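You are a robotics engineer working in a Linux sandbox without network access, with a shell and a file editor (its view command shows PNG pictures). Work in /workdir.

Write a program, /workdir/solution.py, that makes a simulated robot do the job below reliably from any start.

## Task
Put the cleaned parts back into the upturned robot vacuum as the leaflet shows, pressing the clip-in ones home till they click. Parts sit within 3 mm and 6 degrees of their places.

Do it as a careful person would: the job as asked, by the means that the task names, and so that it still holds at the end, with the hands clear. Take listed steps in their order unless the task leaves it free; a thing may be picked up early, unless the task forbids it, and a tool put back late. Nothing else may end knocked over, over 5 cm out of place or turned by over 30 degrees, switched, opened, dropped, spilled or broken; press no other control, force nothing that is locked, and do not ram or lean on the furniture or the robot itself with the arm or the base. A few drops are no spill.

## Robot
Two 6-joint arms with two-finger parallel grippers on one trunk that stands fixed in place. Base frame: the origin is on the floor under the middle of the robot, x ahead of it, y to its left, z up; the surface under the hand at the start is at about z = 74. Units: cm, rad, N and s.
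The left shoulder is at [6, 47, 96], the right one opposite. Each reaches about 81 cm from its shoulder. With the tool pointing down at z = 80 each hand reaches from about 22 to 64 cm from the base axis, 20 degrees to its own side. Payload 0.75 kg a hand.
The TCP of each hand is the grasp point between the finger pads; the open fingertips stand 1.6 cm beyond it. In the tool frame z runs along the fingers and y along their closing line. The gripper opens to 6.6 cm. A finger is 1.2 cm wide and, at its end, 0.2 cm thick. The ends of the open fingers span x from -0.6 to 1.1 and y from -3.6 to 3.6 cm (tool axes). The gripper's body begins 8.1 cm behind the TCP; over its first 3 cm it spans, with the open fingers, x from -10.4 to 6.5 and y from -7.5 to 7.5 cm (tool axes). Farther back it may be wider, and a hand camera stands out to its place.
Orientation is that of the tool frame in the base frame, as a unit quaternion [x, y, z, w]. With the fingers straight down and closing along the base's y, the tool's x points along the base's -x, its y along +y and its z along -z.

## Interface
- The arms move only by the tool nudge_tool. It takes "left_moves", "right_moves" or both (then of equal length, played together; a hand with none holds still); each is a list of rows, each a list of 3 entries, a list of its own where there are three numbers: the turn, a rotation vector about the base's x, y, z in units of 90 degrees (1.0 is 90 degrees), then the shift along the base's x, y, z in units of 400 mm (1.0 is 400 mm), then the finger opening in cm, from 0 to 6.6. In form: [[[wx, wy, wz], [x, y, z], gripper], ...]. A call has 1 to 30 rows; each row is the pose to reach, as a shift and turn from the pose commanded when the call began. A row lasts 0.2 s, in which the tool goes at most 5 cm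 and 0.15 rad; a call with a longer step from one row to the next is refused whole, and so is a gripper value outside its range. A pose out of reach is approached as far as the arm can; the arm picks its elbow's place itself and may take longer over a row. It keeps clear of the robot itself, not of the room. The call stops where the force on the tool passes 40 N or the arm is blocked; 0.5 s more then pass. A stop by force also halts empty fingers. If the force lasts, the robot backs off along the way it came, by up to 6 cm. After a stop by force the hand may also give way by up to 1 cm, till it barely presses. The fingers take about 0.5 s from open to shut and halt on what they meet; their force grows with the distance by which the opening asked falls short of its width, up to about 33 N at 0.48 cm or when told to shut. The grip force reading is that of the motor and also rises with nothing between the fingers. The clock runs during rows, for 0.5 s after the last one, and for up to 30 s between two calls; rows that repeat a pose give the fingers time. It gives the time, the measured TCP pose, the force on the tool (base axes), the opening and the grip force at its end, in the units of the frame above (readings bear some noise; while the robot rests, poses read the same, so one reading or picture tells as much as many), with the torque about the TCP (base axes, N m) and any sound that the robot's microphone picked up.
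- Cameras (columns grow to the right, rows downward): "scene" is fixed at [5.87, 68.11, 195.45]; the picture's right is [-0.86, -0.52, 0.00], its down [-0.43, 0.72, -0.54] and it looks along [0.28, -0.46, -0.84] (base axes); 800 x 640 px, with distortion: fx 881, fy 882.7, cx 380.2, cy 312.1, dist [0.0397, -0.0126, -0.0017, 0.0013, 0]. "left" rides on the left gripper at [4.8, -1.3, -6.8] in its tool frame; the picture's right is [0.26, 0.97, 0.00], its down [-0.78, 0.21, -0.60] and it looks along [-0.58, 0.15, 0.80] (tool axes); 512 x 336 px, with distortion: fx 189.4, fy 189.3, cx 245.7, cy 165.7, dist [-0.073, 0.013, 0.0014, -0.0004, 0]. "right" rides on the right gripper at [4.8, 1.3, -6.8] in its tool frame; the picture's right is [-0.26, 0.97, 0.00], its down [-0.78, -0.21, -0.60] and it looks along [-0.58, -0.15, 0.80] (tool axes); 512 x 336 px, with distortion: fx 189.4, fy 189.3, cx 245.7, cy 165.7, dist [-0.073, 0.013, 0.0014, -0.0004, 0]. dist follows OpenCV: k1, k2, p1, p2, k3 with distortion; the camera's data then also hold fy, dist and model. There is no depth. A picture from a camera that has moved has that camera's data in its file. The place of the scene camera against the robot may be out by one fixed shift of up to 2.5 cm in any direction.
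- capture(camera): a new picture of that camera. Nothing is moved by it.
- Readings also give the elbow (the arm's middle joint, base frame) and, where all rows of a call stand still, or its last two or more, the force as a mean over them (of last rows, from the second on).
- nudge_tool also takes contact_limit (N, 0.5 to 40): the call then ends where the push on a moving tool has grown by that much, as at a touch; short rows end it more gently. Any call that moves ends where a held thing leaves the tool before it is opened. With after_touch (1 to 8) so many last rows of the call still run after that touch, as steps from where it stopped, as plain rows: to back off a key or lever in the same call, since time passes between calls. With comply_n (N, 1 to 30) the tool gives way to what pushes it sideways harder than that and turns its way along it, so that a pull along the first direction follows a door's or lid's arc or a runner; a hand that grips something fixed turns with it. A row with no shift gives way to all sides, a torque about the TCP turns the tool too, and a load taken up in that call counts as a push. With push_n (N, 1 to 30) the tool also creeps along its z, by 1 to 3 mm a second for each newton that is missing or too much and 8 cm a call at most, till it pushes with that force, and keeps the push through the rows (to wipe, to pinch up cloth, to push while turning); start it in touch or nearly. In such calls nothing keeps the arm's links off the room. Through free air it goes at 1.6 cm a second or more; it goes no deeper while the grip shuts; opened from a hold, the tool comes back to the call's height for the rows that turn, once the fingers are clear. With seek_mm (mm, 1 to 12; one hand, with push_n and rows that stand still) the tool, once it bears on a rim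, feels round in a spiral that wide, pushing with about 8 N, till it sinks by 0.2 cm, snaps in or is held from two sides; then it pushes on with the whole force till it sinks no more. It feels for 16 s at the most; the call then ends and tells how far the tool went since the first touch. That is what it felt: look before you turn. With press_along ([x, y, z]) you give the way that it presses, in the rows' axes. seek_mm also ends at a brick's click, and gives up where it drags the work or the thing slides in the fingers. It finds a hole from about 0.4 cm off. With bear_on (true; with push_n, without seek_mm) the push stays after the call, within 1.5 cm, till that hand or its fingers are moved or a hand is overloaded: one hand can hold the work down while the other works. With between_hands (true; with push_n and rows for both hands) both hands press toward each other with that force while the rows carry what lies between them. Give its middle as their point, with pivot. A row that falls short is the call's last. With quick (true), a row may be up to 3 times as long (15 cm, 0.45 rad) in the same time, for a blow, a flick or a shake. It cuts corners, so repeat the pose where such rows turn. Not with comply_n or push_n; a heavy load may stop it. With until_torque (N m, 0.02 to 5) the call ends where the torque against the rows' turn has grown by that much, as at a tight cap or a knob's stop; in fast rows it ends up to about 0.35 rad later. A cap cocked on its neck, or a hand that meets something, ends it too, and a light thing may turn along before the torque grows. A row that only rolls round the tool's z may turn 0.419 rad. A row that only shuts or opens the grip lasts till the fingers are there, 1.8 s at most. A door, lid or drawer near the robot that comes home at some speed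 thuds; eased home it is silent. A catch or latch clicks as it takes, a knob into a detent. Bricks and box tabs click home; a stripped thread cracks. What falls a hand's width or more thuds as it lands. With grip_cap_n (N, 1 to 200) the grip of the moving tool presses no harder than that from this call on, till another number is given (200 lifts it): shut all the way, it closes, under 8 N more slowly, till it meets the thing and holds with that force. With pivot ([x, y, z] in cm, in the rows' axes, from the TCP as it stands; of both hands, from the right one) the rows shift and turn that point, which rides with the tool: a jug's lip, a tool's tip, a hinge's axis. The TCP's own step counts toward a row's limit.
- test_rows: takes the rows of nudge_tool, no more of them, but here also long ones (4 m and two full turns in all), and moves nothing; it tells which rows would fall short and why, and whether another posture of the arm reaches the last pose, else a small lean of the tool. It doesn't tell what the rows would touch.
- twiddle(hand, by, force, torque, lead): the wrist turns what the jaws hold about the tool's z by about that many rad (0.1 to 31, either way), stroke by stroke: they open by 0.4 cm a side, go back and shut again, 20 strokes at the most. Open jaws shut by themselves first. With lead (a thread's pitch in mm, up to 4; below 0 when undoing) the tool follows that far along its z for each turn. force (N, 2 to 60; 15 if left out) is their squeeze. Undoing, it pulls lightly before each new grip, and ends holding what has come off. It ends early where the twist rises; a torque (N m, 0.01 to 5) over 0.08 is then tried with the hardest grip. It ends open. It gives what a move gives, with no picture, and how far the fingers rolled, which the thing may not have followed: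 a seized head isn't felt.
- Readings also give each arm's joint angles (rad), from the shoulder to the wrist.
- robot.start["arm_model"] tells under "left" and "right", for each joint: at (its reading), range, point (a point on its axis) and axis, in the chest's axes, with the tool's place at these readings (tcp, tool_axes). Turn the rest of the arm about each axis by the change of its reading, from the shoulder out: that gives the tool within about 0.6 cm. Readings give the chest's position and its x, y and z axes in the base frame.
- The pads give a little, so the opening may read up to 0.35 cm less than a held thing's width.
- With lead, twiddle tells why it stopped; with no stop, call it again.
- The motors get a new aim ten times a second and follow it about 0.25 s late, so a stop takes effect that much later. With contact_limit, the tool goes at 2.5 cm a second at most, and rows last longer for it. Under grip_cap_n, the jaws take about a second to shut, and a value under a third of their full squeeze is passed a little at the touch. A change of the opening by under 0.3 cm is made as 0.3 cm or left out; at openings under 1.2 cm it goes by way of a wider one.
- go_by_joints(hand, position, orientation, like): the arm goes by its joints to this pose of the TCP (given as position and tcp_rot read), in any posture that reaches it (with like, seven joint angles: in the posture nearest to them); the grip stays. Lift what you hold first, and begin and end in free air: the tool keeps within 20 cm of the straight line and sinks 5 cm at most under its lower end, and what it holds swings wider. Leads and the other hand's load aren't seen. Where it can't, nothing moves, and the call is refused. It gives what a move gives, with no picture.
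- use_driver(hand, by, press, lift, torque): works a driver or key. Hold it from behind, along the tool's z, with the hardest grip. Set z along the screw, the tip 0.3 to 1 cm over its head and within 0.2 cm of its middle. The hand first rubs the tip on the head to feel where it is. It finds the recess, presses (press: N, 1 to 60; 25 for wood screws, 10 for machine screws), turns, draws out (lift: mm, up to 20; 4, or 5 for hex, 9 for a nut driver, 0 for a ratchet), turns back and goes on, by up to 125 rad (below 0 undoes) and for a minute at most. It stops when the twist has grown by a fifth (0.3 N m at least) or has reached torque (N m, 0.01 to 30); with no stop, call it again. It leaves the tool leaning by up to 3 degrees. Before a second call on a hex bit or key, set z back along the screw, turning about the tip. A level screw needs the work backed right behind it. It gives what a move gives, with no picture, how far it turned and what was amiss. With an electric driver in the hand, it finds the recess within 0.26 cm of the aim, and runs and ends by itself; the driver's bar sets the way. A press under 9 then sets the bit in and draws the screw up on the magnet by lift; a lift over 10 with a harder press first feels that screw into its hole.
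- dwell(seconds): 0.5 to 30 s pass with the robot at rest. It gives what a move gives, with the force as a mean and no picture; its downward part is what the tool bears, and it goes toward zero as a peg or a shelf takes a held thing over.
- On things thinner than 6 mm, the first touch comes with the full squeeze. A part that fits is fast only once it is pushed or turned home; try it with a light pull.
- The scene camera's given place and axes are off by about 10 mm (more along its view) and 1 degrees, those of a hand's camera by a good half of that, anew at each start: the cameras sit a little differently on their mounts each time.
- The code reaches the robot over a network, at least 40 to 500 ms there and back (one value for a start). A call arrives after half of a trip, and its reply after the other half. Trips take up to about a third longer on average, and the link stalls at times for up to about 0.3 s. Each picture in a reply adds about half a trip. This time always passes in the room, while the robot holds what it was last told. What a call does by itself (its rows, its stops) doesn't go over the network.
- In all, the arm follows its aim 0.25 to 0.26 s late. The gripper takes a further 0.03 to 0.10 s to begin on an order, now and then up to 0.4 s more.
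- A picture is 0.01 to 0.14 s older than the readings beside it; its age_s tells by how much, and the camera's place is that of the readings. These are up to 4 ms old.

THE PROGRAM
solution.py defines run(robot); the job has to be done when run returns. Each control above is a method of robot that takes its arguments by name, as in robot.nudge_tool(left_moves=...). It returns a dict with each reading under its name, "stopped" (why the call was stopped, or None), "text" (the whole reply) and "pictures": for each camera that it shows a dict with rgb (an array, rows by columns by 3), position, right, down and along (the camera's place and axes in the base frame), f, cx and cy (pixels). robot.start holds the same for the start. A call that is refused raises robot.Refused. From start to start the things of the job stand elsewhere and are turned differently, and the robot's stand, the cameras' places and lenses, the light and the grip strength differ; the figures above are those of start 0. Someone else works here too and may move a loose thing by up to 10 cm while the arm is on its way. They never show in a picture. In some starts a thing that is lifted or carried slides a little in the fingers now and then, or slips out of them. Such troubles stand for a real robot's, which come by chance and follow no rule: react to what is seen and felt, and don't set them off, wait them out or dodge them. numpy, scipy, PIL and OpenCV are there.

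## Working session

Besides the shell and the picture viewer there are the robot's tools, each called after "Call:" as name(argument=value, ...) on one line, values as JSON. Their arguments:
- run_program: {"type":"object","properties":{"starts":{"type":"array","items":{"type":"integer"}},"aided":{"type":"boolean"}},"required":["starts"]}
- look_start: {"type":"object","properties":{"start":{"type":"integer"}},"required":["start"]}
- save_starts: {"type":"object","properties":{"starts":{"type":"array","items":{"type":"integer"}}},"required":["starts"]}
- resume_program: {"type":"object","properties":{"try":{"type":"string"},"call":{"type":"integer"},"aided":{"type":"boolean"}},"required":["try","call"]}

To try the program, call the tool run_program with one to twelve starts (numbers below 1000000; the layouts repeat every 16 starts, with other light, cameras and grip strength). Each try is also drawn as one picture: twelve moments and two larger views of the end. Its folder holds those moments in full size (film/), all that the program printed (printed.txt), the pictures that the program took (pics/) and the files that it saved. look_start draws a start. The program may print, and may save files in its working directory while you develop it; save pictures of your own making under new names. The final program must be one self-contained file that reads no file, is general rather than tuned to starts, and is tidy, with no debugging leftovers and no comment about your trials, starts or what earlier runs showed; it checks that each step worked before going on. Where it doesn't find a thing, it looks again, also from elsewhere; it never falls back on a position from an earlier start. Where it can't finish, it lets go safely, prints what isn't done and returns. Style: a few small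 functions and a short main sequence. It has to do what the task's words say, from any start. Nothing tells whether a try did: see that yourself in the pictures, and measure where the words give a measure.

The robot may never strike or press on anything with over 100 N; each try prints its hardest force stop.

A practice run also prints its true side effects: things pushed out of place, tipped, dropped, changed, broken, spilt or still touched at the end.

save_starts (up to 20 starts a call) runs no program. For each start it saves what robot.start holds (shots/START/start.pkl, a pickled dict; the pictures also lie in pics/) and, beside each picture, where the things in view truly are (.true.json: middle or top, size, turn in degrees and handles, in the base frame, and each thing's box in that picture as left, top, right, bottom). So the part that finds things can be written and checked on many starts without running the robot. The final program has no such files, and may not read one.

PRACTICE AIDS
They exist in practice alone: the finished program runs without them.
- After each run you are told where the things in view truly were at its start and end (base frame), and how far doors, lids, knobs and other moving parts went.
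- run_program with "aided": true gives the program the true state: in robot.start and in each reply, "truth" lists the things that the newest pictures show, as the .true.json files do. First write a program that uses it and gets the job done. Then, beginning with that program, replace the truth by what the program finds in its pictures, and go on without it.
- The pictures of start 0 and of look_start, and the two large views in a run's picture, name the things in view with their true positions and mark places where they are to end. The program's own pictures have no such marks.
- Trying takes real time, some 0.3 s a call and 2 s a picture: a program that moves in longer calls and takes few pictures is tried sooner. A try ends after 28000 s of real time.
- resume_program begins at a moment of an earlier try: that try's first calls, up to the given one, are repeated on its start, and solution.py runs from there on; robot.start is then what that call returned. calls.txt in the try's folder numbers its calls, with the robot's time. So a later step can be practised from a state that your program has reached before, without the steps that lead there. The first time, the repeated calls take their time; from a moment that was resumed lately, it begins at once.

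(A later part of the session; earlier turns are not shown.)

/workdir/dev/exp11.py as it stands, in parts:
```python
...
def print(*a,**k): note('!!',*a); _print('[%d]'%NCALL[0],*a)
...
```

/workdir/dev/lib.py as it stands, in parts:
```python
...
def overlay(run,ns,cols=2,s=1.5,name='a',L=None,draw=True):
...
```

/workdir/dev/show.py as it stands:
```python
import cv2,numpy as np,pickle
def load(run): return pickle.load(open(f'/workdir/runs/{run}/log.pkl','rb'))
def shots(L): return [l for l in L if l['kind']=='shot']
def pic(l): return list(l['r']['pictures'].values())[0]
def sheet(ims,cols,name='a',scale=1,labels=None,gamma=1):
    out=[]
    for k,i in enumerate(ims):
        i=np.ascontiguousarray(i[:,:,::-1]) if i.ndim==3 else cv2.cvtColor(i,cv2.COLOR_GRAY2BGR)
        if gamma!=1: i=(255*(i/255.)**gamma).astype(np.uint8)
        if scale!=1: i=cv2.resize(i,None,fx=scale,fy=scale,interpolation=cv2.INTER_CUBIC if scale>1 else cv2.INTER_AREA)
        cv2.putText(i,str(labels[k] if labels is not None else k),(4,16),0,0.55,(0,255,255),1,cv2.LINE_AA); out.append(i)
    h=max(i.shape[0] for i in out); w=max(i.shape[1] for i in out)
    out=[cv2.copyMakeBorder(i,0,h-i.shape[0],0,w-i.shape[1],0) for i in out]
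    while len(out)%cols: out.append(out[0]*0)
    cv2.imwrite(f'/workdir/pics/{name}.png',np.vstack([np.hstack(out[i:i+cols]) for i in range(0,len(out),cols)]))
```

```bash
cd /workdir; cat src/g_plan.py src/h_arm.py
```

```text
# ---------------------------------------------------------------- choosing grasps and routes

LIMITS = np.array([(-2.2, -1.6, 0.55, -1.7, 0.3, -2.9), (2.2, 1.18, 2.7, 1.7, 2.1, 2.9)])
EASY = np.array([(-1.8, -1.0, 1.0, -0.8, 0.7, -2.4), (1.8, 0.85, 2.4, 0.8, 1.8, 2.4)])
STAND = Shape().block((-40, 17.7), both(70), (60, 82.4))
for shoulder in SHOULDER.values():
    STAND.drum(pose(shoulder), 9.5, (-20, 0), 0, ANY)
HULL = Shape().drum(pose(), RADIUS + 0.7, (-DECK_HEIGHT, 0.05), 0, ANY)
BODY = np.r_[lattice((-0.5, 3.3), np.linspace(-7.4, 7.4, 5), (-8, -11)), lattice((-8.3, -4.5), (-3.3, 0, 3.3), (-8.3, -11)),
             lattice((-10.4,), (-3, 0, 3), (-11, -14)), lattice((6.4,), (-3, 0, 3), (-7.5, -9)), lattice((4.8,), (-3, 0, 3), (-6.2,)),
             lattice((-4, 4), (-4, 4), (-15, -20))]


def finger_points(openings):
    cuts = [(TIP, -0.2, 0.85, 0.2), (0.9, -0.45, 1.0, 0.5), (0.1, -0.7, 1.15, 0.85), (-0.9, -1.05, 1.35, 1.3),
            (-2.4, -1.6, 1.8, 2.0), (-4, -2.2, 2.9, 2.3), (-6.5, -2.9, 2.9, 2.3)]
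    shut = np.array([(x, k * (y + 1e-6), z) for z, x0, x1, thick in cuts for x in (x0, x1) for y in (0, thick) for k in (-1, 1)])
    return shut + np.multiply.outer(openings, np.sign(shut) * Y / 2)


def strain(side, T):
    """How awkward tool poses are for an arm and its camera; infinite where it can't take them."""
    q = inverse(side, T)
    over = np.maximum((q - EASY[1]) / (LIMITS[1] - EASY[1]), (q - EASY[0]) / (LIMITS[0] - EASY[0])).clip(0)
    tilt = np.degrees(np.arccos(np.clip(-T[..., 2, 2], -1, 1)))
    sight = np.degrees(np.arcsin(np.clip(T[..., 2, :3] @ unit(np.array([4.5, 0, -8.4])), -1, 1)))
    cost = 3 * (over ** 2).sum(-1) + (tilt / 40) ** 2 + (np.maximum(52 - sight, 0) / 25) ** 2
    lowest = T[..., 2, 3] + (T[..., 2, :3] @ BODY.T).min(-1)
    return np.where((over.max(-1) < 1) & (tilt < 58) & (lowest > TABLE + 0.5), cost, np.inf)


def clearance(points, obstacles):
    """For each set of points, the least room to the table, the robot's stand and the obstacles (shape, place)."""
    room = np.minimum(points[..., 2] - TABLE, STAND.room(points))
    for shape, place in obstacles:
        local = apply(inv(place), points)
        near = np.linalg.norm(local, axis=-1) < shape.extent() + 3
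        room[near] = np.minimum(room[near], shape.room(local[near]))
    return room.min(-1)


def crowding(tools, openings, obstacles):
    """A cost for the hand at these poses and on its way down to them; infinite where it would hit something."""
    fingers, body = ((points @ np.swapaxes(tools[:, :3, :3], 1, 2) + tools[:, None, :3, 3]) for points in (finger_points(openings), BODY))
    near = clearance(np.concatenate([fingers, fingers + 1.5 * Z, fingers + 3 * Z], 1), obstacles)
    far, stand = clearance(body, obstacles), np.minimum(STAND.room(fingers).min(1), STAND.room(body).min(1) - 0.8)
    return np.where((near < 0.03) | (far < 0.5), np.inf, 4 * (0.3 - near).clip(0) + 0.5 * (2 - far).clip(0) + 4 * (2 - stand).clip(0))


def reach_costs(kind, places):
    """For each place of the part (rows), the cost of holding it there with each arm and grasp (columns)."""
    grasps, costs = np.array([grasp.tool for grasp in kind.grasps]), []
    for some in np.array_split(places, 1 + len(places) // 30):
        tools = some[:, None] @ grasps
        above = tools + (pose(5 * Z) - pose())
        costs.append(np.hstack([strain(side, tools) + np.where(np.isfinite(strain(side, above)), 0, np.inf) for side in SHOULDER]))
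    return np.vstack(costs)


def plan_route(kind, start, goals, spots, obstacles, shunned=()):
    """The cheapest way to one of the goals, if need be with stops at spots: a list of (side, grasp, place to put it)."""
    holds = [(side, grasp) for side in SHOULDER for grasp in kind.grasps]
    places = [start, *goals, *spots]
    cost = reach_costs(kind, places) + [grasp.cost / 2 for _, grasp in holds]
    cost[0] += [3 * sum(side == s and apart(grasp.tool, g.tool)[1] < 20 for s, g in shunned) for side, grasp in holds]
    cost[1:1 + len(goals)] += [25 * grasp.rough for _, grasp in holds]
    unchecked, legs = set(range(len(places))), 3 if spots else 1
    for _ in range(150):
        fresh = {place for leg in cheapest_route(cost, len(goals), legs) for place in leg[::2]} & unchecked
        if not fresh:
            break
        for place in fresh:
            usable = np.flatnonzero(np.isfinite(cost[place]))
            grasps = [holds[hold][1] for hold in usable]
            openings = [grasp.release if 0 < place <= len(goals) else grasp.opening for grasp in grasps]
            tools = places[place] @ np.array([grasp.tool for grasp in grasps])
            itself = [(kind.shape, places[place])] if isinstance(kind, Kind) else []    # a fall's grasps span the whole part
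            cost[place, usable] += crowding(tools, openings, obstacles + itself)
        unchecked -= fresh
    cost[list(unchecked)] = np.inf
    return [(*holds[hold], places[to]) for _, hold, to in cheapest_route(cost, len(goals), legs)]


def cheapest_route(cost, goals, legs):
    """Legs (from, hold, to) from place 0 to one of the next so many places."""
    left, choices, route, at = np.r_[np.inf, np.zeros(goals), np.full(len(cost) - goals - 1, np.inf)], [], [], 0
    for _ in range(legs):
        onward = cost + left[:, None]
        total = cost + onward.min(0) + 5
        choices.append((total.min(1) < left, total.argmin(1), onward.argmin(0)))
        left = np.minimum(left, total.min(1))
    for better, hold, to in choices[::-1]:
        if better[at]:
            route.append((at, hold[at], to[hold[at]]))
            at = route[-1][2]
    return route


# ---------------------------------------------------------------- moving an arm

PLAY = np.radians([0.3, 0.6, 0.52, 0.15, 0.14, 0.2])    # friction lets a joint trail its command by about this much
STIFFNESS = np.array([43, 265, 227, 10, 50, 10]) * 100  # N cm for each radian
CRUISE = 87.5                                           # what a hand carries travels above this height
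RANDOM = np.random.default_rng(0)
NOISE = RANDOM.normal(size=(1500, 3))


class Arm:
    """One arm with its camera. Its tool pose is the true one: the readings with the joints' zero errors added."""

    def __init__(self, robot, side):
        self.robot, self.side, self.opening, self.clicks, self.parked = robot, side, WIDE, 0, False
        self.least_width = None     # while they hold a part, the fingers are at least this far apart
        self.zero, self.mount = np.zeros(6), nominal_mount(side)
        self.play, self.slack, self.way = PLAY.copy(), np.zeros(6), np.zeros(6)
        self.whites = [table_white(robot.start["pictures"][side]["rgb"])]
        self.read(robot.start)

    @property
    def tool(self):
        return forward(self.side, self.q + self.zero)

    @property
    def aim(self):
        """The joint angles that are being commanded."""
        return self.q + self.slack

    def read(self, reply):
        self.counts = np.delete(reply[self.side + "_joint angles"], 2)
        self.q = inverse(self.side, pose(reply[self.side + "_position"], forward(self.side, self.counts)[:3, :3]), UPPER_ARM + FOREARM)
        self.stopped = reply.get("stopped")
        self.width, self.force = reply[self.side + "_gripper_width"], np.array(reply[self.side + "_ft_force"])

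    def rows(self, begin, poses):
        return [[list(untwist(T @ inv(begin))[3:] / (np.pi / 2)), list((T - begin)[:3, 3] / 40), float(self.opening)] for T in poses]

    def send(self, poses, **options):
        """Command these poses, one a row. Tells whether all rows were run."""
        poses, self.parked = [forward(self.side, self.aim), *poses], False
        for first in range(0, len(poses) - 1, 20):
            try:
                reply = self.robot.nudge_tool(**{self.side + "_moves": self.rows(poses[first], poses[first + 1:first + 21])}, **options)
            except self.robot.Refused as refusal:
                raise Trouble(f"a move was refused: {refusal}") from None
            self.read(reply)
            self.clicks += sum(sign * (sound in str(reply.get("heard"))) for sound, sign in (("snap", 1), ("click", 1), ("pop", -1)))
            if self.least_width is not None and (self.width < self.least_width or "left the tool" in str(self.stopped)):
                self.slack, self.least_width = np.zeros(6), None
                raise Trouble("a part is no longer in the fingers")
            if self.stopped or any("out of reach" in key for key in reply):
                self.slack = np.zeros(6)
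                return False
        return True

    def nudge(self, end, rows, **options):
        """Change the command in a straight line, and keep track of where each joint's command lies within its play."""
        before, start, begin = self.counts, self.q, forward(self.side, self.aim)
        change = untwist(inv(begin) @ end)
        if not self.send([begin @ twist(change * min(1, k / rows)) for k in range(1, rows + 2)], **options):
            return False
        moved = self.counts - before
        slack, sure, way = inverse(self.side, end, UPPER_ARM + FOREARM) - start - moved, np.abs(moved) > np.radians(0.13), np.sign(moved)
        turned = sure & (way == -self.way) & (np.abs(moved).max() < 0.04)
        self.play = np.clip(self.play + turned * 0.2 * (slack * way - self.play), 0.6 * PLAY, 1.6 * PLAY)
        stuck = np.abs(slack) > self.play + np.radians(0.08)
        self.slack = np.where(sure, way * self.play, np.clip(slack, -self.play, self.play) - stuck * np.sign(slack) * np.radians(0.06))
        self.way = np.where(sure, way, self.way)
        return True

    def follow(self, stops, pace=3.0):
        """Go through these true joint angles, taking up each joint's play where it starts or turns back."""
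        here, slack, path = self.q + self.zero, self.slack, [self.aim]
        for stop in stops:
            slack = np.where(np.abs(stop - here) > np.radians(0.05), np.sign(stop - here) * self.play, slack)
            begin, end, here = path[-1], stop - self.zero + slack, stop
            poses = forward(self.side, np.linspace(begin, end, 9))
            far, turn = np.max([apart(a, b) for a, b in zip(poses, poses[1:])], axis=0) * 8
            path += list(np.linspace(begin, end, 1 + int(np.ceil(max(far / pace, turn / (2.4 * pace), 1e-6))))[1:])
        if not self.send(forward(self.side, np.array(path[1:] + path[-1:]))):
            return False
        self.slack, self.way = slack, np.sign(slack)
        return True

    def slide(self, goal, pace=2.0):
        """Go to a pose nearby in a straight line."""
        begin = self.tool
        n = 1 + int(apart(begin, goal)[0] / pace)
        return self.follow([inverse(self.side, begin @ twist(untwist(inv(begin) @ goal) * k / n)) for k in range(1, n + 1)], pace)

    def path_to(self, goal, load):
        """Joint angles on the way up, over and down to a pose."""
        points = np.r_[finger_points(self.opening), BODY, load]

        def lifted(T):
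            return raised(T, max(0, CRUISE - apply(T, points)[:, 2].min()))

        def upward(T):
            return [raised(T, h) for h in np.linspace(0, (lifted(T) - T)[2, 3], 5)]

        ends = inverse(self.side, np.array([lifted(self.tool), lifted(goal)]), 58)
        over = [lifted(T) for T in forward(self.side, np.linspace(*ends, 2 + int(np.abs(ends[1] - ends[0]).max() / 0.22)))]
        poses = upward(self.tool)[1:] + over[1:-1] + upward(goal)[::-1]
        poses = [T for T, last in zip(poses, [self.tool] + poses) if sum(apart(T, last)) > 0.01]
        return [inverse(self.side, T, 58.3) for T in poses[:-1]] + [inverse(self.side, goal, 59.2)]

    def travel(self, goal, load=np.zeros((0, 3))):
        """Go to a pose over all that stands on the table. load holds points of what the hand carries, in the tool's frame."""
        for _ in range(3):
            far, turn = apart(self.tool, goal)
            if self.slide(goal) if far < 4 and turn < 12 else self.follow(self.path_to(goal, load)):
                return
            if self.stopped:
                break
        raise Trouble(f"the {self.side} arm was stopped on its way")

    def shift(self, by, rows=1, **options):
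        """Shift the commanded pose without turning it."""
        return self.nudge(pose(by) @ forward(self.side, self.aim), rows, **options)

    def command_for(self, move, point, scale):
        """The commanded shift that, given the joints' play, moves a point of the tool by so much."""
        J = jacobian(self.side, self.q + self.zero)
        joints = np.linalg.inv(J)[:, :3]
        J[:3] += np.cross(J[3:].T, self.tool[:3, :3] @ point).T
        scale, best = np.r_[scale, np.radians([1.5, 1.5, 0.6])], np.asarray(move)
        J, wanted = J / scale[:, None], np.r_[move, 0, 0, 0] / scale
        for spread in (0.5, 0.2, 0.06, 0.02):
            tries = np.r_[[best], best + spread * NOISE]
            pull = self.slack + tries @ joints.T
            slack = np.clip(pull, -self.play, self.play)
            doubt = 0.08 * (slack - self.slack) * (np.abs(slack) > 0.7 * self.play)
            cost = (((pull - slack) @ J.T - wanted) ** 2).sum(1) + doubt ** 2 @ (J ** 2).sum(0) + ((tries - move) ** 2).sum(1)
            best = tries[cost.argmin()]
        return best

    def steer(self, move, point):
        """Move a point of the tool a little by a plain shift, which the arm makes finely."""
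        return self.shift(self.command_for(move, point, np.array([0.045, 0.045, 0.1])))

    def approach(self, goal, points, within):
        """Bring these points of the tool's frame down to their places on a slant, so that no joint has to turn back.

        Commanded turns are coarse, so it may take a few goes till they are all within so far of their places."""
        slant, middle = Z + 0.3 * unit(np.cross(Z, goal[:3, 3] - SHOULDER[self.side])), np.mean(points, axis=0)

        def errors():
            return apply(goal, points) - apply(self.tool, points)

        for slack in within * np.array([1, 1.15, 1.35, 1.7, 2.3, 9]):
            self.follow([inverse(self.side, pose(k * slant) @ goal) for k in (2.9, 2.3, 1.7)], 1.0)
            askew, free = errors() - errors().mean(0), self.force[2]
            if np.abs(askew[:, :2]).max() > 0.8 * slack or np.abs(askew[:, 2]).max() > 2.5 * slack:
                continue
            for _ in range(12):
                off = errors().mean(0)
                if self.force[2] > max(free, 2) + 6:
                    return
                if off[2] > 0.1 or (off[2] > -0.15 and np.abs(errors()[:, :2]).max() < slack):
                    break
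                step = np.clip(-0.5 * off[2], 0.05, 0.4)
                if not self.steer(np.r_[off[:2] * min(1, 1.4 * step / max(-off[2], 0.01)), -step], middle):
                    break
            if np.abs(errors()[:, :2]).max() < slack:
                return

    def lower(self, goal, point=TIP * Z):
        """Lower a point of the tool to its place, or until something bears it. Tells how far above the place it is."""
        wound, free = 0.0, self.force[2]
        for _ in range(30):
            before = apply(self.tool, point)
            off = apply(goal, point) - before
            if off[2] > -0.06 or wound > 1.5 or (wound > 0.3 and self.force[2] > free + 3.5):
                break
            step = np.clip(-0.7 * off[2], 0.12, 0.35)
            if wound < 0.3:
                self.steer(np.r_[np.clip(off[:2], -0.12, 0.12), -step], point)
            else:
                self.shift(-step * Z)
            sunk = (before - apply(self.tool, point))[2]
            wound = max(0.0, wound + step - sunk - 0.03) * (sunk < 0.8 * step)
            free += 0.4 * (self.force[2] - free) * (sunk > 0.6 * step)
        above = (apply(self.tool, point) - apply(goal, point))[2]
        if wound > 0.3:
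            self.shift(min(wound, 0.6) * Z)
        return above

    def lean(self, force):
        """Change the command by as much as makes the soft joints push with this much more force."""
        J, begin = jacobian(self.side, self.q + self.zero), forward(self.side, self.aim)
        x = J @ (J[:3].T @ force / STIFFNESS)
        rows = 1 + int(np.linalg.norm(x[:3]) / 0.5 + np.linalg.norm(x[3:]) / 0.05)
        return self.nudge(pose(begin[:3, 3] + x[:3], twist(x)[:3, :3] @ begin[:3, :3]), rows)

    def grip(self, opening, rows=4, **options):
        self.opening = opening
        self.shift(np.zeros(3), rows - 1, **options)

    def look(self):
        data = self.robot.capture(camera=self.side)["pictures"][self.side]
        self.whites.append(table_white(data["rgb"]))
        picture = Picture(data, np.percentile(self.whites[:25], 65, axis=0), self.tool @ self.mount)
        picture.blocks = [(finger_lumps(self.width), self.tool, 0.1)]
        return picture

    def facing(self, target, distance, roll=0, pitch=0, turn=0):
        """The tool pose that shows the target above the fingers, leaning against the arm's own plane."""
        way = np.asarray(target) - SHOULDER[self.side]
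        T = spin(Z, np.degrees(np.arctan2(way[1], way[0]))) @ spin(X, roll) @ spin(Y, -pitch) @ DOWN @ spin(Z, turn)
        return pose(target - apply(T @ self.mount, distance * unit(np.array([0, -0.4, 1])))) @ T

    def park(self):
        if not self.parked:
            self.travel(pose((33, -48 * MIRROR[self.side], 99)) @ DOWN)
        self.parked = True
```

```bash
cd /workdir; ls runs/025_start12 | head; grep -n -i "brush" runs/025_start12/trace.txt | cut -c1-220 | head -70
```

```text
calls.txt
film
film.png
log.pkl
pics
printed.txt
solution.py
trace.txt
429:[1340] locate n3 side brush at [63.05 14.98 73.82] up 1.00 TRUE ([62.9, 15.0, 74.8], 0)
430:[1340] UPSET side brush 1 left -50 55
438:[1379] locate n3 side brush at [28.4 15.33 75.08] up 0.00 TRUE ([29.2, 15.1, 75.1], 87)
439:[1379] choose_route n0 side brush left w1.6 tilt 5/50 turn None from [28. 15.] to [35. 19.]
447:[1416] locate n4 side brush at [35.25 19.22 75.1 ] up 0.00 TRUE ([34.4, 18.7, 75.1], 87)
448:[1416] choose_route n0 side brush left w1.6 tilt 5/50 turn None from [35. 19.] to [43. 27.]
456:[1449] locate n2 side brush at [43.06 26.77 75.1 ] up -0.00 TRUE ([42.6, 26.0, 75.1], 87)
457:[1449] choose_route n0 side brush left w1.6 tilt 5/50 turn None from [43. 27.] to [43. 27.]
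465:[1483] locate n2 side brush at [42.93 26.82 75.1 ] up -0.00 TRUE ([42.5, 26.0, 75.1], 87)
466:[1483] choose_route n0 side brush left w1.6 tilt 5/50 turn None from [43. 27.] to [43. 27.]
474:[1516] locate n2 side brush at [43.11 26.69 75.1 ] up -0.00 TRUE ([42.6, 25.9, 75.1], 87)
475:[1516] choose_route n0 side brush left w1.6 tilt 5/50 turn None from [43. 27.] to [43. 27.]
483:[1549] locate n2 side brush at [43.12 26.76 75.09] up -0.00 TRUE ([42.6, 26.0, 75.1], 87)
484:[1549] choose_route n0 side brush left w1.6 tilt 5/50 turn None from [43. 27.] to [43. 27.]
492:[1582] locate n2 side brush at [43.03 26.7 75.1 ] up -0.00 TRUE ([42.6, 25.9, 75.1], 87)
493:[1582] choose_route n0 side brush left w1.6 tilt 5/50 turn None from [43. 27.] to [43. 27.]
501:[1615] locate n2 side brush at [43.09 26.82 75.09] up -0.00 TRUE ([42.7, 26.1, 75.1], 87)
502:[1615] choose_route n0 side brush left w1.6 tilt 5/50 turn None from [43. 27.] to [43. 27.]
510:[1648] locate n2 side brush at [43.24 26.97 75.09] up 0.00 TRUE ([42.7, 26.2, 75.1], 87)
511:[1648] choose_route n0 side brush left w1.6 tilt 5/50 turn None from [43. 27.] to [43. 27.]
519:[1680] locate n2 side brush at [43.38 26.79 75.05] up 0.00 TRUE ([42.8, 26.1, 75.1], 90)
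520:[1680] choose_route n0 side brush left w1.6 tilt 5/50 turn None from [43. 27.] to [43. 27.]
528:[1713] locate n2 side brush at [42.66 26.67 75.09] up 0.00 TRUE ([42.0, 26.0, 75.1], 90)
529:[1713] choose_route n0 side brush left w1.6 tilt 5/50 turn None from [43. 27.] to [43. 27.]
537:[1745] locate n2 side brush at [43.12 26.81 75.1 ] up -0.00 TRUE ([42.7, 26.0, 75.1], 87)
538:[1745] choose_route n0 side brush left w1.6 tilt 5/50 turn None from [43. 27.] to [43. 27.]
546:[1776] locate n2 side brush at [42.96 26.71 75.1 ] up -0.00 TRUE ([42.5, 25.9, 75.1], 87)
547:[1776] choose_route n0 side brush left w1.6 tilt 5/50 turn None from [43. 27.] to [43. 27.]
555:[1808] locate n2 side brush at [42.89 26.38 75.06] up -0.00 TRUE ([42.4, 25.6, 75.1], 90)
556:[1808] choose_route n0 side brush left w1.6 tilt 5/50 turn None from [43. 26.] to [43. 27.]
564:[1840] locate n2 side brush at [43.13 26.54 75.1 ] up 0.00 TRUE ([42.5, 25.8, 75.1], 90)
565:[1840] choose_route n0 side brush left w1.6 tilt 5/50 turn None from [43. 27.] to [43. 27.]
573:[1874] locate n2 side brush at [43.23 27.06 75.1 ] up -0.00 TRUE ([42.8, 26.3, 75.1], 87)
574:[1874] choose_route n0 side brush left w1.6 tilt 5/50 turn None from [43. 27.] to [43. 27.]
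582:[1906] locate n2 side brush at [43.07 26.85 75.1 ] up -0.00 TRUE ([42.6, 26.1, 75.1], 87)
583:[1906] choose_route n0 side brush left w1.6 tilt 5/50 turn None from [43. 27.] to [43. 27.]
591:[1940] locate n2 side brush at [43.04 26.79 75.1 ] up -0.00 TRUE ([42.6, 26.0, 75.1], 87)
592:[1940] choose_route n0 side brush left w1.6 tilt 5/50 turn None from [43. 27.] to [43. 27.]
600:[1974] locate n2 side brush at [43.2 26.81 75.09] up 0.00 TRUE ([42.7, 26.0, 75.1], 87)
601:[1974] choose_route n0 side brush left w1.6 tilt 5/50 turn None from [43. 27.] to [43. 27.]
609:[2007] locate n2 side brush at [43.13 26.93 75.09] up -0.00 TRUE ([42.6, 26.2, 75.1], 87)
610:[2007] choose_route n0 side brush left w1.6 tilt 5/50 turn None from [43. 27.] to [43. 27.]
618:[2048] locate n2 side brush at [43.1 26.77 75.09] up -0.00 TRUE ([42.6, 26.0, 75.1], 87)
619:[2048] choose_route n0 side brush left w1.6 tilt 5/50 turn None from [43. 27.] to [43. 27.]
627:[2082] locate n2 side brush at [42.99 26.68 75.09] up -0.00 TRUE ([42.5, 25.9, 75.1], 87)
628:[2082] choose_route n0 side brush left w1.6 tilt 5/50 turn None from [43. 27.] to [43. 27.]
636:[2114] locate n2 side brush at [43.11 26.89 75.09] up 0.00 TRUE ([42.6, 26.1, 75.1], 87)
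637:[2114] choose_route n0 side brush left w1.6 tilt 5/50 turn None from [43. 27.] to [43. 27.]
645:[2147] locate n2 side brush at [43.33 26.74 75.06] up -0.00 TRUE ([42.8, 26.0, 75.1], 90)
646:[2147] choose_route n0 side brush left w1.6 tilt 5/50 turn None from [43. 27.] to [43. 27.]
654:[2180] locate n2 side brush at [41.47 24. 75.63] up -1.00 TRUE ([41.4, 24.0, 74.8], 180)
655:[2180] choose_route n0 side brush left w2.2 tilt 0/0 turn None from [41. 24.] to [43. 27.]
663:[2219] locate n3 side brush at [43.51 27.31 75.61] up -1.00 TRUE ([43.4, 27.3, 74.8], 180)
664:[2219] choose_route n0 side brush left w2.2 tilt -50/55 turn None from [44. 27.] to [37. 22.]
672:[2252] !! FAILED the side brush could not be brought to its place
673:[2255] locate n3 side brush at [61.44 22.9 73.77] up 1.00 TRUE ([61.3, 22.9, 74.8], 0)
674:[2255] choose_route n0 side brush left w2.2 tilt -16/-15 turn 180 from [61. 23.] to [39. -1.]
700:[2318] !! DONE side brush
```

```bash
cd /workdir; cat dev/trace.py dev/hooks.py dev/exp8.py dev/exp11.py dev/lib.py
```

```text
# ======== dev tracing
import traceback
def fmt(T): x=untwist(T); return ('%s %s'%(x[:3].round(2).tolist(),np.degrees(x[3:]).round(1).tolist())).replace(',','')
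STATE={}
def truth_of(kind,near):
    for l in LOG[::-1]:
        c=[t for t in l['r'].get('truth',[]) if t['name'].split()[-1]==kind.name.split()[-1] and (t['name'].split()[0]==kind.name.split()[0] or 'filter' not in t['name'])]
        v=[t for t in l['r'].get('truth',[]) if t['name']=='robot vacuum']
        if c and v:
            D=pose(v[0]['centre'][:2]+[81.])@spin(Z,v[0]['yaw']); t=min(c,key=lambda t:np.linalg.norm(np.array(t['centre'])-near))
            return 'TRUE deck xy %s foot %.1f yaw %.0f tilt %s vac %s %s'%(apply(inv(D),t['centre'])[:2].round(1),t['foot_top_z'][0]-81,(t['yaw']-v[0]['yaw']+180)%360-180,t['tilt'],v[0]['centre'][:2],v[0]['yaw'])
        if l['call']=='capture': return ''
    return ''
def wrap(owner,name,after):
    f=globals()[name] if owner is None else getattr(owner,name)
    def g(*a,**k):
        n=NCALL[0]; r=f(*a,**k); msg=after(r,*a,**k)
        if msg: note(name,'n%d'%(NCALL[0]-n),' '.join(msg.split()))
        return r
    if owner is None: globals()[name]=g
    else: setattr(owner,name,g)
def tiltof(T): return int(round(np.degrees(np.arccos(-T[2,2]))*(1 if T[2,0]>0 else -1)))
def snap(b): LOG[-1]['bench']=dict(deck=b.deck,home=b.home,bounds=b.bounds,parts=[(p.kind.name,p.place,p.seated) for p in b.parts],arms={s:(a.zero,a.mount) for s,a in b.arms.items()})
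wrap(None,'drag',lambda r,b,part,by:'%s by %s %s'%(part.kind.name,by,truth_of(part.kind,part.last_seen)))
wrap(None,'rub',lambda r,b,step,part:'%s %s'%(part.kind.name,truth_of(part.kind,b.seat(step)[:3,3])))
wrap(None,'pull_vacuum',lambda r,b,step:'%.1f cm %.0f deg'%apart(b.home,b.deck))
wrap(None,'choose_route',lambda r,b,step,part,sh:snap(b) or 'NONE %s at %s'%(part.kind.name,part.place[:3,3]) if r is None else snap(b) or '%s %s w%.1f tilt %d/%d turn %s from %s to %s'%(step.kind.name,r[0],r[1].width,tiltof(part.place@r[1].tool),tiltof(r[2]@r[1].tool),r[3],part.place[:2,3].round(),r[2][:2,3].round()))
def lastcap(): return [l for l in LOG if l['call']=='capture'][-1]
def _chk(r,load,picture=None,hiders=(),margin=0):
    lastcap().setdefault('fits',[]).append((load.part.kind.name,r.place))
    return 'q%.2f w%.2f held %s'%(r.quality/load.part.kind.usual,load.arm.width,fmt(load.held@load.grasp.tool))
wrap(Load,'check',_chk)
def _dk(r,b,p,step):
    lastcap().setdefault('fits',[]).append(('deck',r.place)); old=STATE.get('deck',b.deck); STATE['deck']=b.deck
    rel=''
    if b.load:
        rel='| rel '+fmt(inv(b.seat(step))@b.load.place@(spin(Z,180) if (inv(b.seat(step))@b.load.place)[0,0]<0 else np.eye(4)))+' '+truth_of(step.kind,b.load.place[:3,3]).split(' vac')[0]
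    return 'q%.2f a%.0f d %s %s'%(r.quality,r.amount,untwist(inv(old)@b.deck)[:3].round(2),rel)
wrap(None,'find_deck_again',_dk)
def _fa(r,b,p,part):
    lastcap().setdefault('fits',[]).append((part.kind.name,part.place)); return None if r else 'NOT FOUND'
wrap(None,'find_again',_fa)
wrap(Arm,'lower',lambda r,a,goal,point=TIP*Z:'above %.2f off %s rot %s F %s'%(r,(apply(a.tool,point)-apply(goal,point))[:2],np.degrees(untwist(a.tool@inv(goal))[3:]).round(1),a.force))
wrap(Arm,'approach',lambda r,a,goal,pts,w:'%s rot %s'%((apply(a.tool,pts)-apply(goal,pts)).mean(0),np.degrees(untwist(a.tool@inv(goal))[3:]).round(1)))
wrap(Arm,'lean',lambda r,a,f:'%s tip %s F %s'%(f[2],apply(a.tool,TIP*Z),a.force))
def _in(r,b,step,part):
    if part.place is None: return 'LOST '+truth_of(step.kind,part.last_seen)
    lastcap().setdefault('fits',[]).append((part.kind.name,part.place)); return '%s %s %s'%(r,fmt(inv(b.seat(step,part.place))@part.place),truth_of(step.kind,part.place[:3,3]))
wrap(None,'lies_in_bay',_in)
wrap(None,'press',lambda r,b,step,part:('HOME' if r else 'NOT HOME')+' clicked %s'%b.clicked)
wrap(None,'take_stock',lambda r,b,P:[p.kind.name for p in b.parts if p.place is None] and 'missing %s'%[p.kind.name for p in b.parts if p.place is None])
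_send2=Arm.send
def send2(self,poses,**o):
    n=len(LOG); ok=_send2(self,poses,**o); r=LOG[-1]['r']
    if not ok: note('STOP',r['stopped'],[(k,v) for k,v in r.items() if 'reach' in k])
    for l in LOG[n:]:
        if 'heard' in l['r']: note('HEARD',l['r']['heard'],'F',self.force)
    return ok
Arm.send=send2


# ======== dev hooks
import pickle, time
np.set_printoptions(precision=2, suppress=True, linewidth=200)
LOG = []
NCALL = [0]
def note(*a):
    _print('[%d]' % NCALL[0], *a, file=TRACE, flush=True)
TRACE = open('trace.txt', 'w'); _print = print
def print(*a, **k): note('!!', *a)
class Spy:
    def __init__(s, robot): s._r = robot
    def __getattr__(s, k):
        v = getattr(s._r, k)
        if k in ('start', 'Refused') or not callable(v): return v
        def call(**kw):
            r = v(**kw); NCALL[0] += 1
            keep = {a: b for a, b in r.items() if a not in ('pictures',)}
            if k == 'capture':
                d = dict(list(r['pictures'].values())[0]); d['png'] = cv2.imencode('.png', np.asarray(d.pop('rgb')))[1].tobytes(); keep['pic'] = d
            LOG.append(dict(n=NCALL[0], call=k, args=kw, r=keep)); return r
        return call
_look = Arm.look
def look(self):
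    p = _look(self); LOG[-1].update(side=self.side, place=p.place.copy(), tool=self.tool, w=self.width, white=np.percentile(self.whites[:25], 65, axis=0)); p.n = NCALL[0]; return p
Arm.look = look
_send = Arm.send
def send(self, path, **o):
    ok = _send(self, path, **o); LOG[-1].update(side=self.side, q=self.q.copy(), tool=self.tool, slack=self.slack.copy()); return ok
Arm.send = send
def save(): pickle.dump(LOG, open('log.pkl', 'wb'))


# ======== dev: the real run, traced
import resource
def print(*a,**k): note('!!',*a); _print('[%d]'%NCALL[0],*a)
wrap(None,'turn_on_stub',lambda r,b,step,part:lastcap().setdefault('fits',[]).append((part.kind.name,part.place)) or '%.1f %s'%(r,fmt(inv(b.seat(step,part.place))@part.place)))
wrap(None,'survey',lambda r,b:snap(b) or 'deck %s %.1f'%(b.deck[:3,3],heading(b.deck)))
_run=run
def run(robot):
    try: _run(Spy(robot))
    except Exception: note(traceback.format_exc()); _print('CRASH')
    finally: save(); note('END cpu',time.process_time(),'MB',resource.getrusage(0).ru_maxrss//1024)


# ======== dev: upset or drop parts on purpose; the normal job has to recover
def print(*a,**k): note('!!',*a); _print('[%d]'%NCALL[0],*a)
class Duck: pass
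def grounded(kind,turn):
    rows=kind.shape.rows[kind.shape.rows[:,12]<0.5]; ends=np.vstack([apply(turn,rows[:,:3])+k*rows[:,12:13] for k in (-1,1)])
    return pose(-ends.min(0)-np.ptp(ends,axis=0)*[.5,.5,0])@turn
def true_now(kind,near):
    for l in LOG[::-1]:
        c=[t for t in l['r'].get('truth',[]) if t['name']==kind.name]
        if c and l['call']=='capture': return min(c,key=lambda t:np.linalg.norm(np.array(t['centre'])-near))
def reorient(b,part,turns,grasps,lift=0):
    d=Duck(); d.grasps=grasps
    for _ in range(5):
        spots=[s for s in resting_spots(b,part) if s[2,2]>.99 and abs(s[2,3]-TABLE)<.01]
        now=grounded(part.kind,pose((0,0,0),part.place[:3,:3])); 
        goals=[s@raised(grounded(part.kind,t),lift) for s in spots for t in turns]
        r=plan_route(d,part.place,goals,[s@now for s in spots],b.obstacles(part))
        if not r: raise Trouble('no route to upset it')
        note('UPSET',part.kind.name,len(r),r[0][0],tiltof(part.place@r[0][1].tool),tiltof(r[0][2]@r[0][1].tool))
        if not pick(b,r[0][0],part,r[0][1]):
            if part.place is None: locate(b,part)
            continue
        put_down(b,r[0][2])
        if len(r)==1:
            if part.place is not None: part.lose()
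            return
    raise Trouble('upset failed')

wrap(None,'turn_on_stub',lambda r,b,step,part:'%.1f'%r)
wrap(None,'survey',lambda r,b:snap(b) or 'deck %s %.1f'%(b.deck[:3,3],heading(b.deck)))
wrap(None,'pick',lambda r,b,side,part,g:'%s w%.2f up %s'%(r,b.arms[side].width,None if part.place is None else part.place[2,2].round(2)))
def _loc(r,b,part):
    t=true_now(part.kind,part.place[:3,3]); return '%s at %s up %.2f TRUE %s'%(part.kind.name,part.place[:3,3],part.place[2,2],t and (t['centre'],t['tilt']))
wrap(None,'locate',_loc)
MODE={}; RNG=np.random.default_rng(int(time.time()*1000)%10**6)
def upset(b,step):
    kind=step.kind; part=next(p for p in b.parts if p.kind is kind and not p.seated)
    locate(b,part); mid=pinches([0],[(0,0,max(.45,.45*kind.size[2]))],kind.size[1])
    if kind is CASTER: reorient(b,part,[spin(Y,90)],mid)
    else: reorient(b,part,[spin(Y,105),spin(Y,-105)],mid)
_step=do_step
def do_step(b,step):
    if 'drop' not in MODE: MODE['drop']=b.deck[1,3]>-7.5; _print('MODE',MODE); MODE['done']=set()
    if not MODE['drop'] and step.kind in (BATTERY,COVER,PLEATED,LID,CASTER,BRUSH) and step.kind not in MODE['done']:
        MODE['done'].add(step.kind)
        try: upset(b,step)
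        except Trouble as t: print('upset',t)
    try: _step(b,step); print('DONE',step.kind.name)
    except Trouble as t:
        print('FAILED',t); next(p for p in b.parts if p.kind is step.kind and not p.seated).seated=True
        try: free_hands(b,step)
        except Trouble as t: print(t)
        for p in b.parts:
            if p.seated and p.place is None: p.place=b.seat(step)
_insert=insert
def insert(b,step,turn):
    if MODE['drop'] and step.kind not in MODE['done']:
        MODE['done'].add(step.kind); load=b.load; arm=load.arm
        path=arm.path_to(load.tool_for(pose((step.rim+2.5)*Z)@b.seat(step)@spin(Z,turn)),load.points)
        over=list(range(2,len(path)))
        arm.follow(path[:over[RNG.integers(len(over))]+1])
        note('DROP',step.kind.name,'from',load.place[:3,3]); lw,arm.least_width=arm.least_width,None
        arm.opening=min(WIDE,arm.width+0.5); arm.shift(1.0*spin(Z,RNG.uniform(0,360))[:3,0],1); arm.grip(0,7)
        if arm.width>lw: arm.grip(WIDE); arm.grip(0,7)
        arm.least_width=lw; arm.shift(np.zeros(3))
    return _insert(b,step,turn)
_run=run
def run(robot):
    try: _run(Spy(robot))
    except Exception: note(traceback.format_exc()); _print('CRASH')
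    finally: save(); note('END cpu',time.process_time())
"""dev: load the source modules into one namespace, plus log helpers"""
import glob,pickle,sys,os,time
for _f in sorted(glob.glob('/workdir/src/[a-z]_*.py')): exec(compile(open(_f).read(),_f,'exec'))
from show import *
from scipy.spatial.transform import Rotation
np.set_printoptions(precision=3,suppress=True,linewidth=200)
def reading_(r,side): return pose(r[side+'_position'],Rotation.from_quat(r[side+'_tcp_rot']).as_matrix())
def drawfit(p,shape,place,img=None,s=1,others=(),gamma=0.65):
    if img is None: img=cv2.resize((255*np.clip(p.rgb*0.75,0,1)**gamma).astype(np.uint8),None,fx=s,fy=s,interpolation=cv2.INTER_CUBIC)
    T,o=p.seen_from_camera(place,others); f=p.probe(shape,T,o,2)
    if f is None: return img
    w=nearest_edges(f,np.zeros(len(f['px'])),1.0)[1]
    for x,w,sh in zip(f['px'],w,f['share']):
        q=((x+0.5)*s-0.5).round().astype(int); cv2.circle(img,(int(q[0]),int(q[1])),0 if s<2.5 else 1,(0,255,0) if w>0.25*sh else (255,0,0),-1)
    return img
def cropfit(p,shape,place,size=250,others=(),half=None):
    T=inv(p.place)@place; px=p.project(apply(T,shape.rows[:,:3])); px=px[p.inside(px,-30)]
    if len(px)==0: return np.zeros((size,size,3),np.uint8)
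    c=(px.min(0)+px.max(0))/2; h=half or np.ptp(px,axis=0).max()*0.6+5; s=size/(2*h)
    M=np.array([[s,0,size/2-s*c[0]],[0,s,size/2-s*c[1]]]); img=cv2.warpAffine((255*np.clip(p.rgb*0.75,0,1)**0.65).astype(np.uint8),M,(size,size),flags=cv2.INTER_CUBIC)
    T,o=p.seen_from_camera(place,others); f=p.probe(shape,T,o,2)
    if f is None: return img
    w=nearest_edges(f,np.zeros(len(f['px'])),1.0)[1]
    for x,w,sh in zip(f['px'],w,f['share']):
        q=(M@np.r_[x,1]).round().astype(int); cv2.circle(img,(int(q[0]),int(q[1])),1,(0,255,0) if w>0.25*sh else (255,0,0),-1)
    return img
KN={'battery pack':BATTERY,'battery cover':COVER,'roller guard':GUARD,'dust cassette':CASSETTE,'foam filter':FOAM,'pleated filter':PLEATED,'cassette lid':LID,'side brush':BRUSH,'swivel caster':CASTER,'drive wheel unit':WHEEL}
def logpic(l):
    d=dict(l['r']['pic']); d['rgb']=cv2.imdecode(np.frombuffer(d['png'],np.uint8),1)
    p=Picture(d,l['white'],l['place']); p.blocks=[(finger_lumps(l['w']),l['tool'],0.1)]; p.n=l['n']; p.raw=d['rgb']; p.tool=l['tool']; p.truth=l['r'].get('truth',[]); return p
def logpics(run,a=0,b=10**9): return [logpic(l) for l in load(run) if l['call']=='capture' and 'place' in l and a<=l['n']<=b]
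class FakeArm:
    def __init__(s,side): s.side=side
_B=Bench
def Bench(arms,deck):
    b=_B(arms); b.deck=b.home=deck; return b
def bench_at(L,n):
    s=[x['bench'] for x in L if 'bench' in x and x['n']<=n][-1]; b=Bench([FakeArm('left'),FakeArm('right')],s['deck']); b.bounds=s.get('bounds')
    for p,(nm,T,seated) in zip(b.parts,s['parts']): p.place,p.seated=T,seated
    for a in b.arms.values(): a.parked=False
    return b
KINDS={k.name:k for k in globals().copy().values() if isinstance(k,Kind)}
def overlay(run,ns,cols=2,s=1.5,name='a',L=None,draw=True):
    L=L or load(run); ims=[]; lab=[]
    for l in L:
        if l['n'] in ns and l['call']=='capture' and 'place' in l:
            p=logpic(l); img=drawfit(p,Shape().ring(pose(),.01,0,0,MARK,ANY),pose((0,0,-999)),s=s); fits=l.get('fits',[]) if draw else []
            for nm,T in fits:
                oth=[(KINDS[n].shape,U,0.1) for n,U in fits if n!='deck'] if nm=='deck' else []
                img=drawfit(p,DECK if nm=='deck' else KINDS[nm].shape,T,img,s=s,others=oth)
            ims.append(img); lab.append(l['n'])
    sheet(ims,cols,name,labels=lab)
def moves(run,a,b,L=None):
    L=L or load(run); prev=None
    for l in L:
        if not a-1<=l['n']<=b or l['call']!='nudge_tool' or 'tool' not in l: continue
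        s=l['side']; r=l['r']; tip=apply(l['tool'],TIP*Z); mv=np.array(l['args'][s+'_moves'][-1][1])*40; c=np.delete(r[s+'_joint angles'],2)
        if prev is not None: print(l['n'],len(l['args'][s+'_moves']),'cmd',mv.round(2),'mv',(tip-prev[0]).round(2),'tip',tip.round(2),'dq',np.degrees(c-prev[1]).round(1),'F',r[s+'_ft_force'])
        prev=tip,c
```

```bash
cd /workdir; sed -n 428,465p runs/025_start12/trace.txt | cut -c1-220; cd dev; cat > /tmp/o.py <<'E'
from lib import *
L=load('025_start12')
ns=[l['n'] for l in L if l['call']=='capture' and 1440<=l['n']<=1485]
print(ns)
overlay('025_start12',ns[:6],cols=3,s=1.2,L=L)
for l in L:
    if l['n'] in ns:
        print(l['n'],[(t['centre'],t['tilt'],t['yaw']) for t in l['r'].get('truth',[]) if 'brush' in t['name'] and t['centre'][1]>10 and t['centre'][0]<50])
E
PYTHONPATH=.:$PYTHONPATH python3 /tmp/o.py
```

```text
[1337] !! DONE wheel unit
[1340] locate n3 side brush at [63.05 14.98 73.82] up 1.00 TRUE ([62.9, 15.0, 74.8], 0)
[1340] UPSET side brush 1 left -50 55
[1349] approach n6 [-0.01 -0.02 0.09] rot [0.4 0.1 0.1]
[1354] lower n5 above 0.06 off [-0.06 -0.12] rot [-0.3 -0.6 -0.4] F [ 1.7 -1.7 1.5]
[1357] check n0 q0.85 w2.04 held [-0.15 -0.0 -0.05] [-0.8 1.9 0.2]
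[1357] pick n17 True w2.04 up None
[1360] check n0 q0.81 w2.04 held [-0.0 -0.0 0.12] [-0.8 4.5 0.2]
[1366] approach n6 [-0.04 0.01 0.14] rot [ 0. -0.1 0.2]
[1373] lower n7 above 0.17 off [ 0.07 -0.04] rot [-0.3 -0.8 -0.8] F [ 2.8 -6.2 4.5]
[1379] locate n3 side brush at [28.4 15.33 75.08] up 0.00 TRUE ([29.2, 15.1, 75.1], 87)
[1379] choose_route n0 side brush left w1.6 tilt 5/50 turn None from [28. 15.] to [35. 19.]
[1387] approach n6 [-0.02 -0.03 0.05] rot [ 0.5 0.3 -0.5]
[1393] lower n6 above 0.06 off [-0.04 -0.03] rot [ 0.9 0.7 -0.6] F [-4. 3.7 1.4]
[1396] check n0 q0.80 w1.63 held [0.02 -0.12 0.07] [-0.8 -1.0 0.3]
[1396] pick n17 True w1.63 up None
[1400] check n0 q0.76 w1.63 held [0.12 -0.12 -0.12] [-0.8 -1.3 0.3]
[1406] approach n6 [-0.01 0.05 0.11] rot [-0.3 0.3 -0.1]
[1409] lower n3 above -0.02 off [ 0.01 -0.06] rot [-0. 0.8 -0.1] F [-5.1 1.2 2.4]
[1416] locate n4 side brush at [35.25 19.22 75.1 ] up 0.00 TRUE ([34.4, 18.7, 75.1], 87)
[1416] choose_route n0 side brush left w1.6 tilt 5/50 turn None from [35. 19.] to [43. 27.]
[1424] approach n6 [ 0.03 -0.06 0.11] rot [ 0.6 0.4 -0.3]
[1430] lower n6 above -0.03 off [-0.01 -0.04] rot [ 0.6 0.6 -0.2] F [-4.3 3.4 2.4]
[1433] check n0 q0.91 w1.63 held [0.1 0.16 -0.09] [-0.4 -0.4 -0.2]
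[1433] pick n17 True w1.63 up None
[1435] check n0 q0.98 w1.63 held [0.1 0.16 -0.09] [-0.4 -0.4 -0.2]
[1441] approach n6 [-0.02 -0.03 0.08] rot [ 0.2 0.6 -0.4]
[1444] lower n3 above -0.01 off [-0.1 -0.03] rot [ 0.2 0.3 -0.4] F [-0.3 -0.1 1.8]
[1449] locate n2 side brush at [43.06 26.77 75.1 ] up -0.00 TRUE ([42.6, 26.0, 75.1], 87)
[1449] choose_route n0 side brush left w1.6 tilt 5/50 turn None from [43. 27.] to [43. 27.]
[1458] approach n7 [-0.01 -0. 0.07] rot [ 0.1 0.1 -0.5]
[1463] lower n5 above -0.06 off [-0.04 -0.02] rot [ 0.5 0.8 -0.5] F [-5.5 2.9 0.8]
[1466] check n0 q0.89 w1.63 held [0.03 0.16 -0.12] [-0.5 -0.8 -0.1]
[1466] pick n17 True w1.63 up None
[1468] check n0 q0.98 w1.63 held [0.03 0.16 -0.12] [-0.5 -0.8 -0.1]
[1474] approach n6 [-0.06 0.01 0.04] rot [0.1 0.9 0.2]
[1478] lower n4 above -0.14 off [-0.12 0.03] rot [ 0. 0.7 -0. ] F [ 5. 0.2 -1. ]
[1483] locate n2 side brush at [42.93 26.82 75.1 ] up -0.00 TRUE ([42.5, 26.0, 75.1], 87)
[1449, 1451, 1466, 1468, 1483, 1485]
1449 [([42.6, 26.0, 75.1], 87, 150.0)]
1451 [([42.6, 26.0, 75.1], 87, 150.0)]
1466 [([42.6, 26.2, 77.6], 92, 150.0)]
1468 [([43.1, 26.2, 79.9], 41, 152.0)]
1483 [([42.5, 26.0, 75.1], 87, 150.0)]
1485 [([42.5, 26.0, 75.1], 87, 150.0)]
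```

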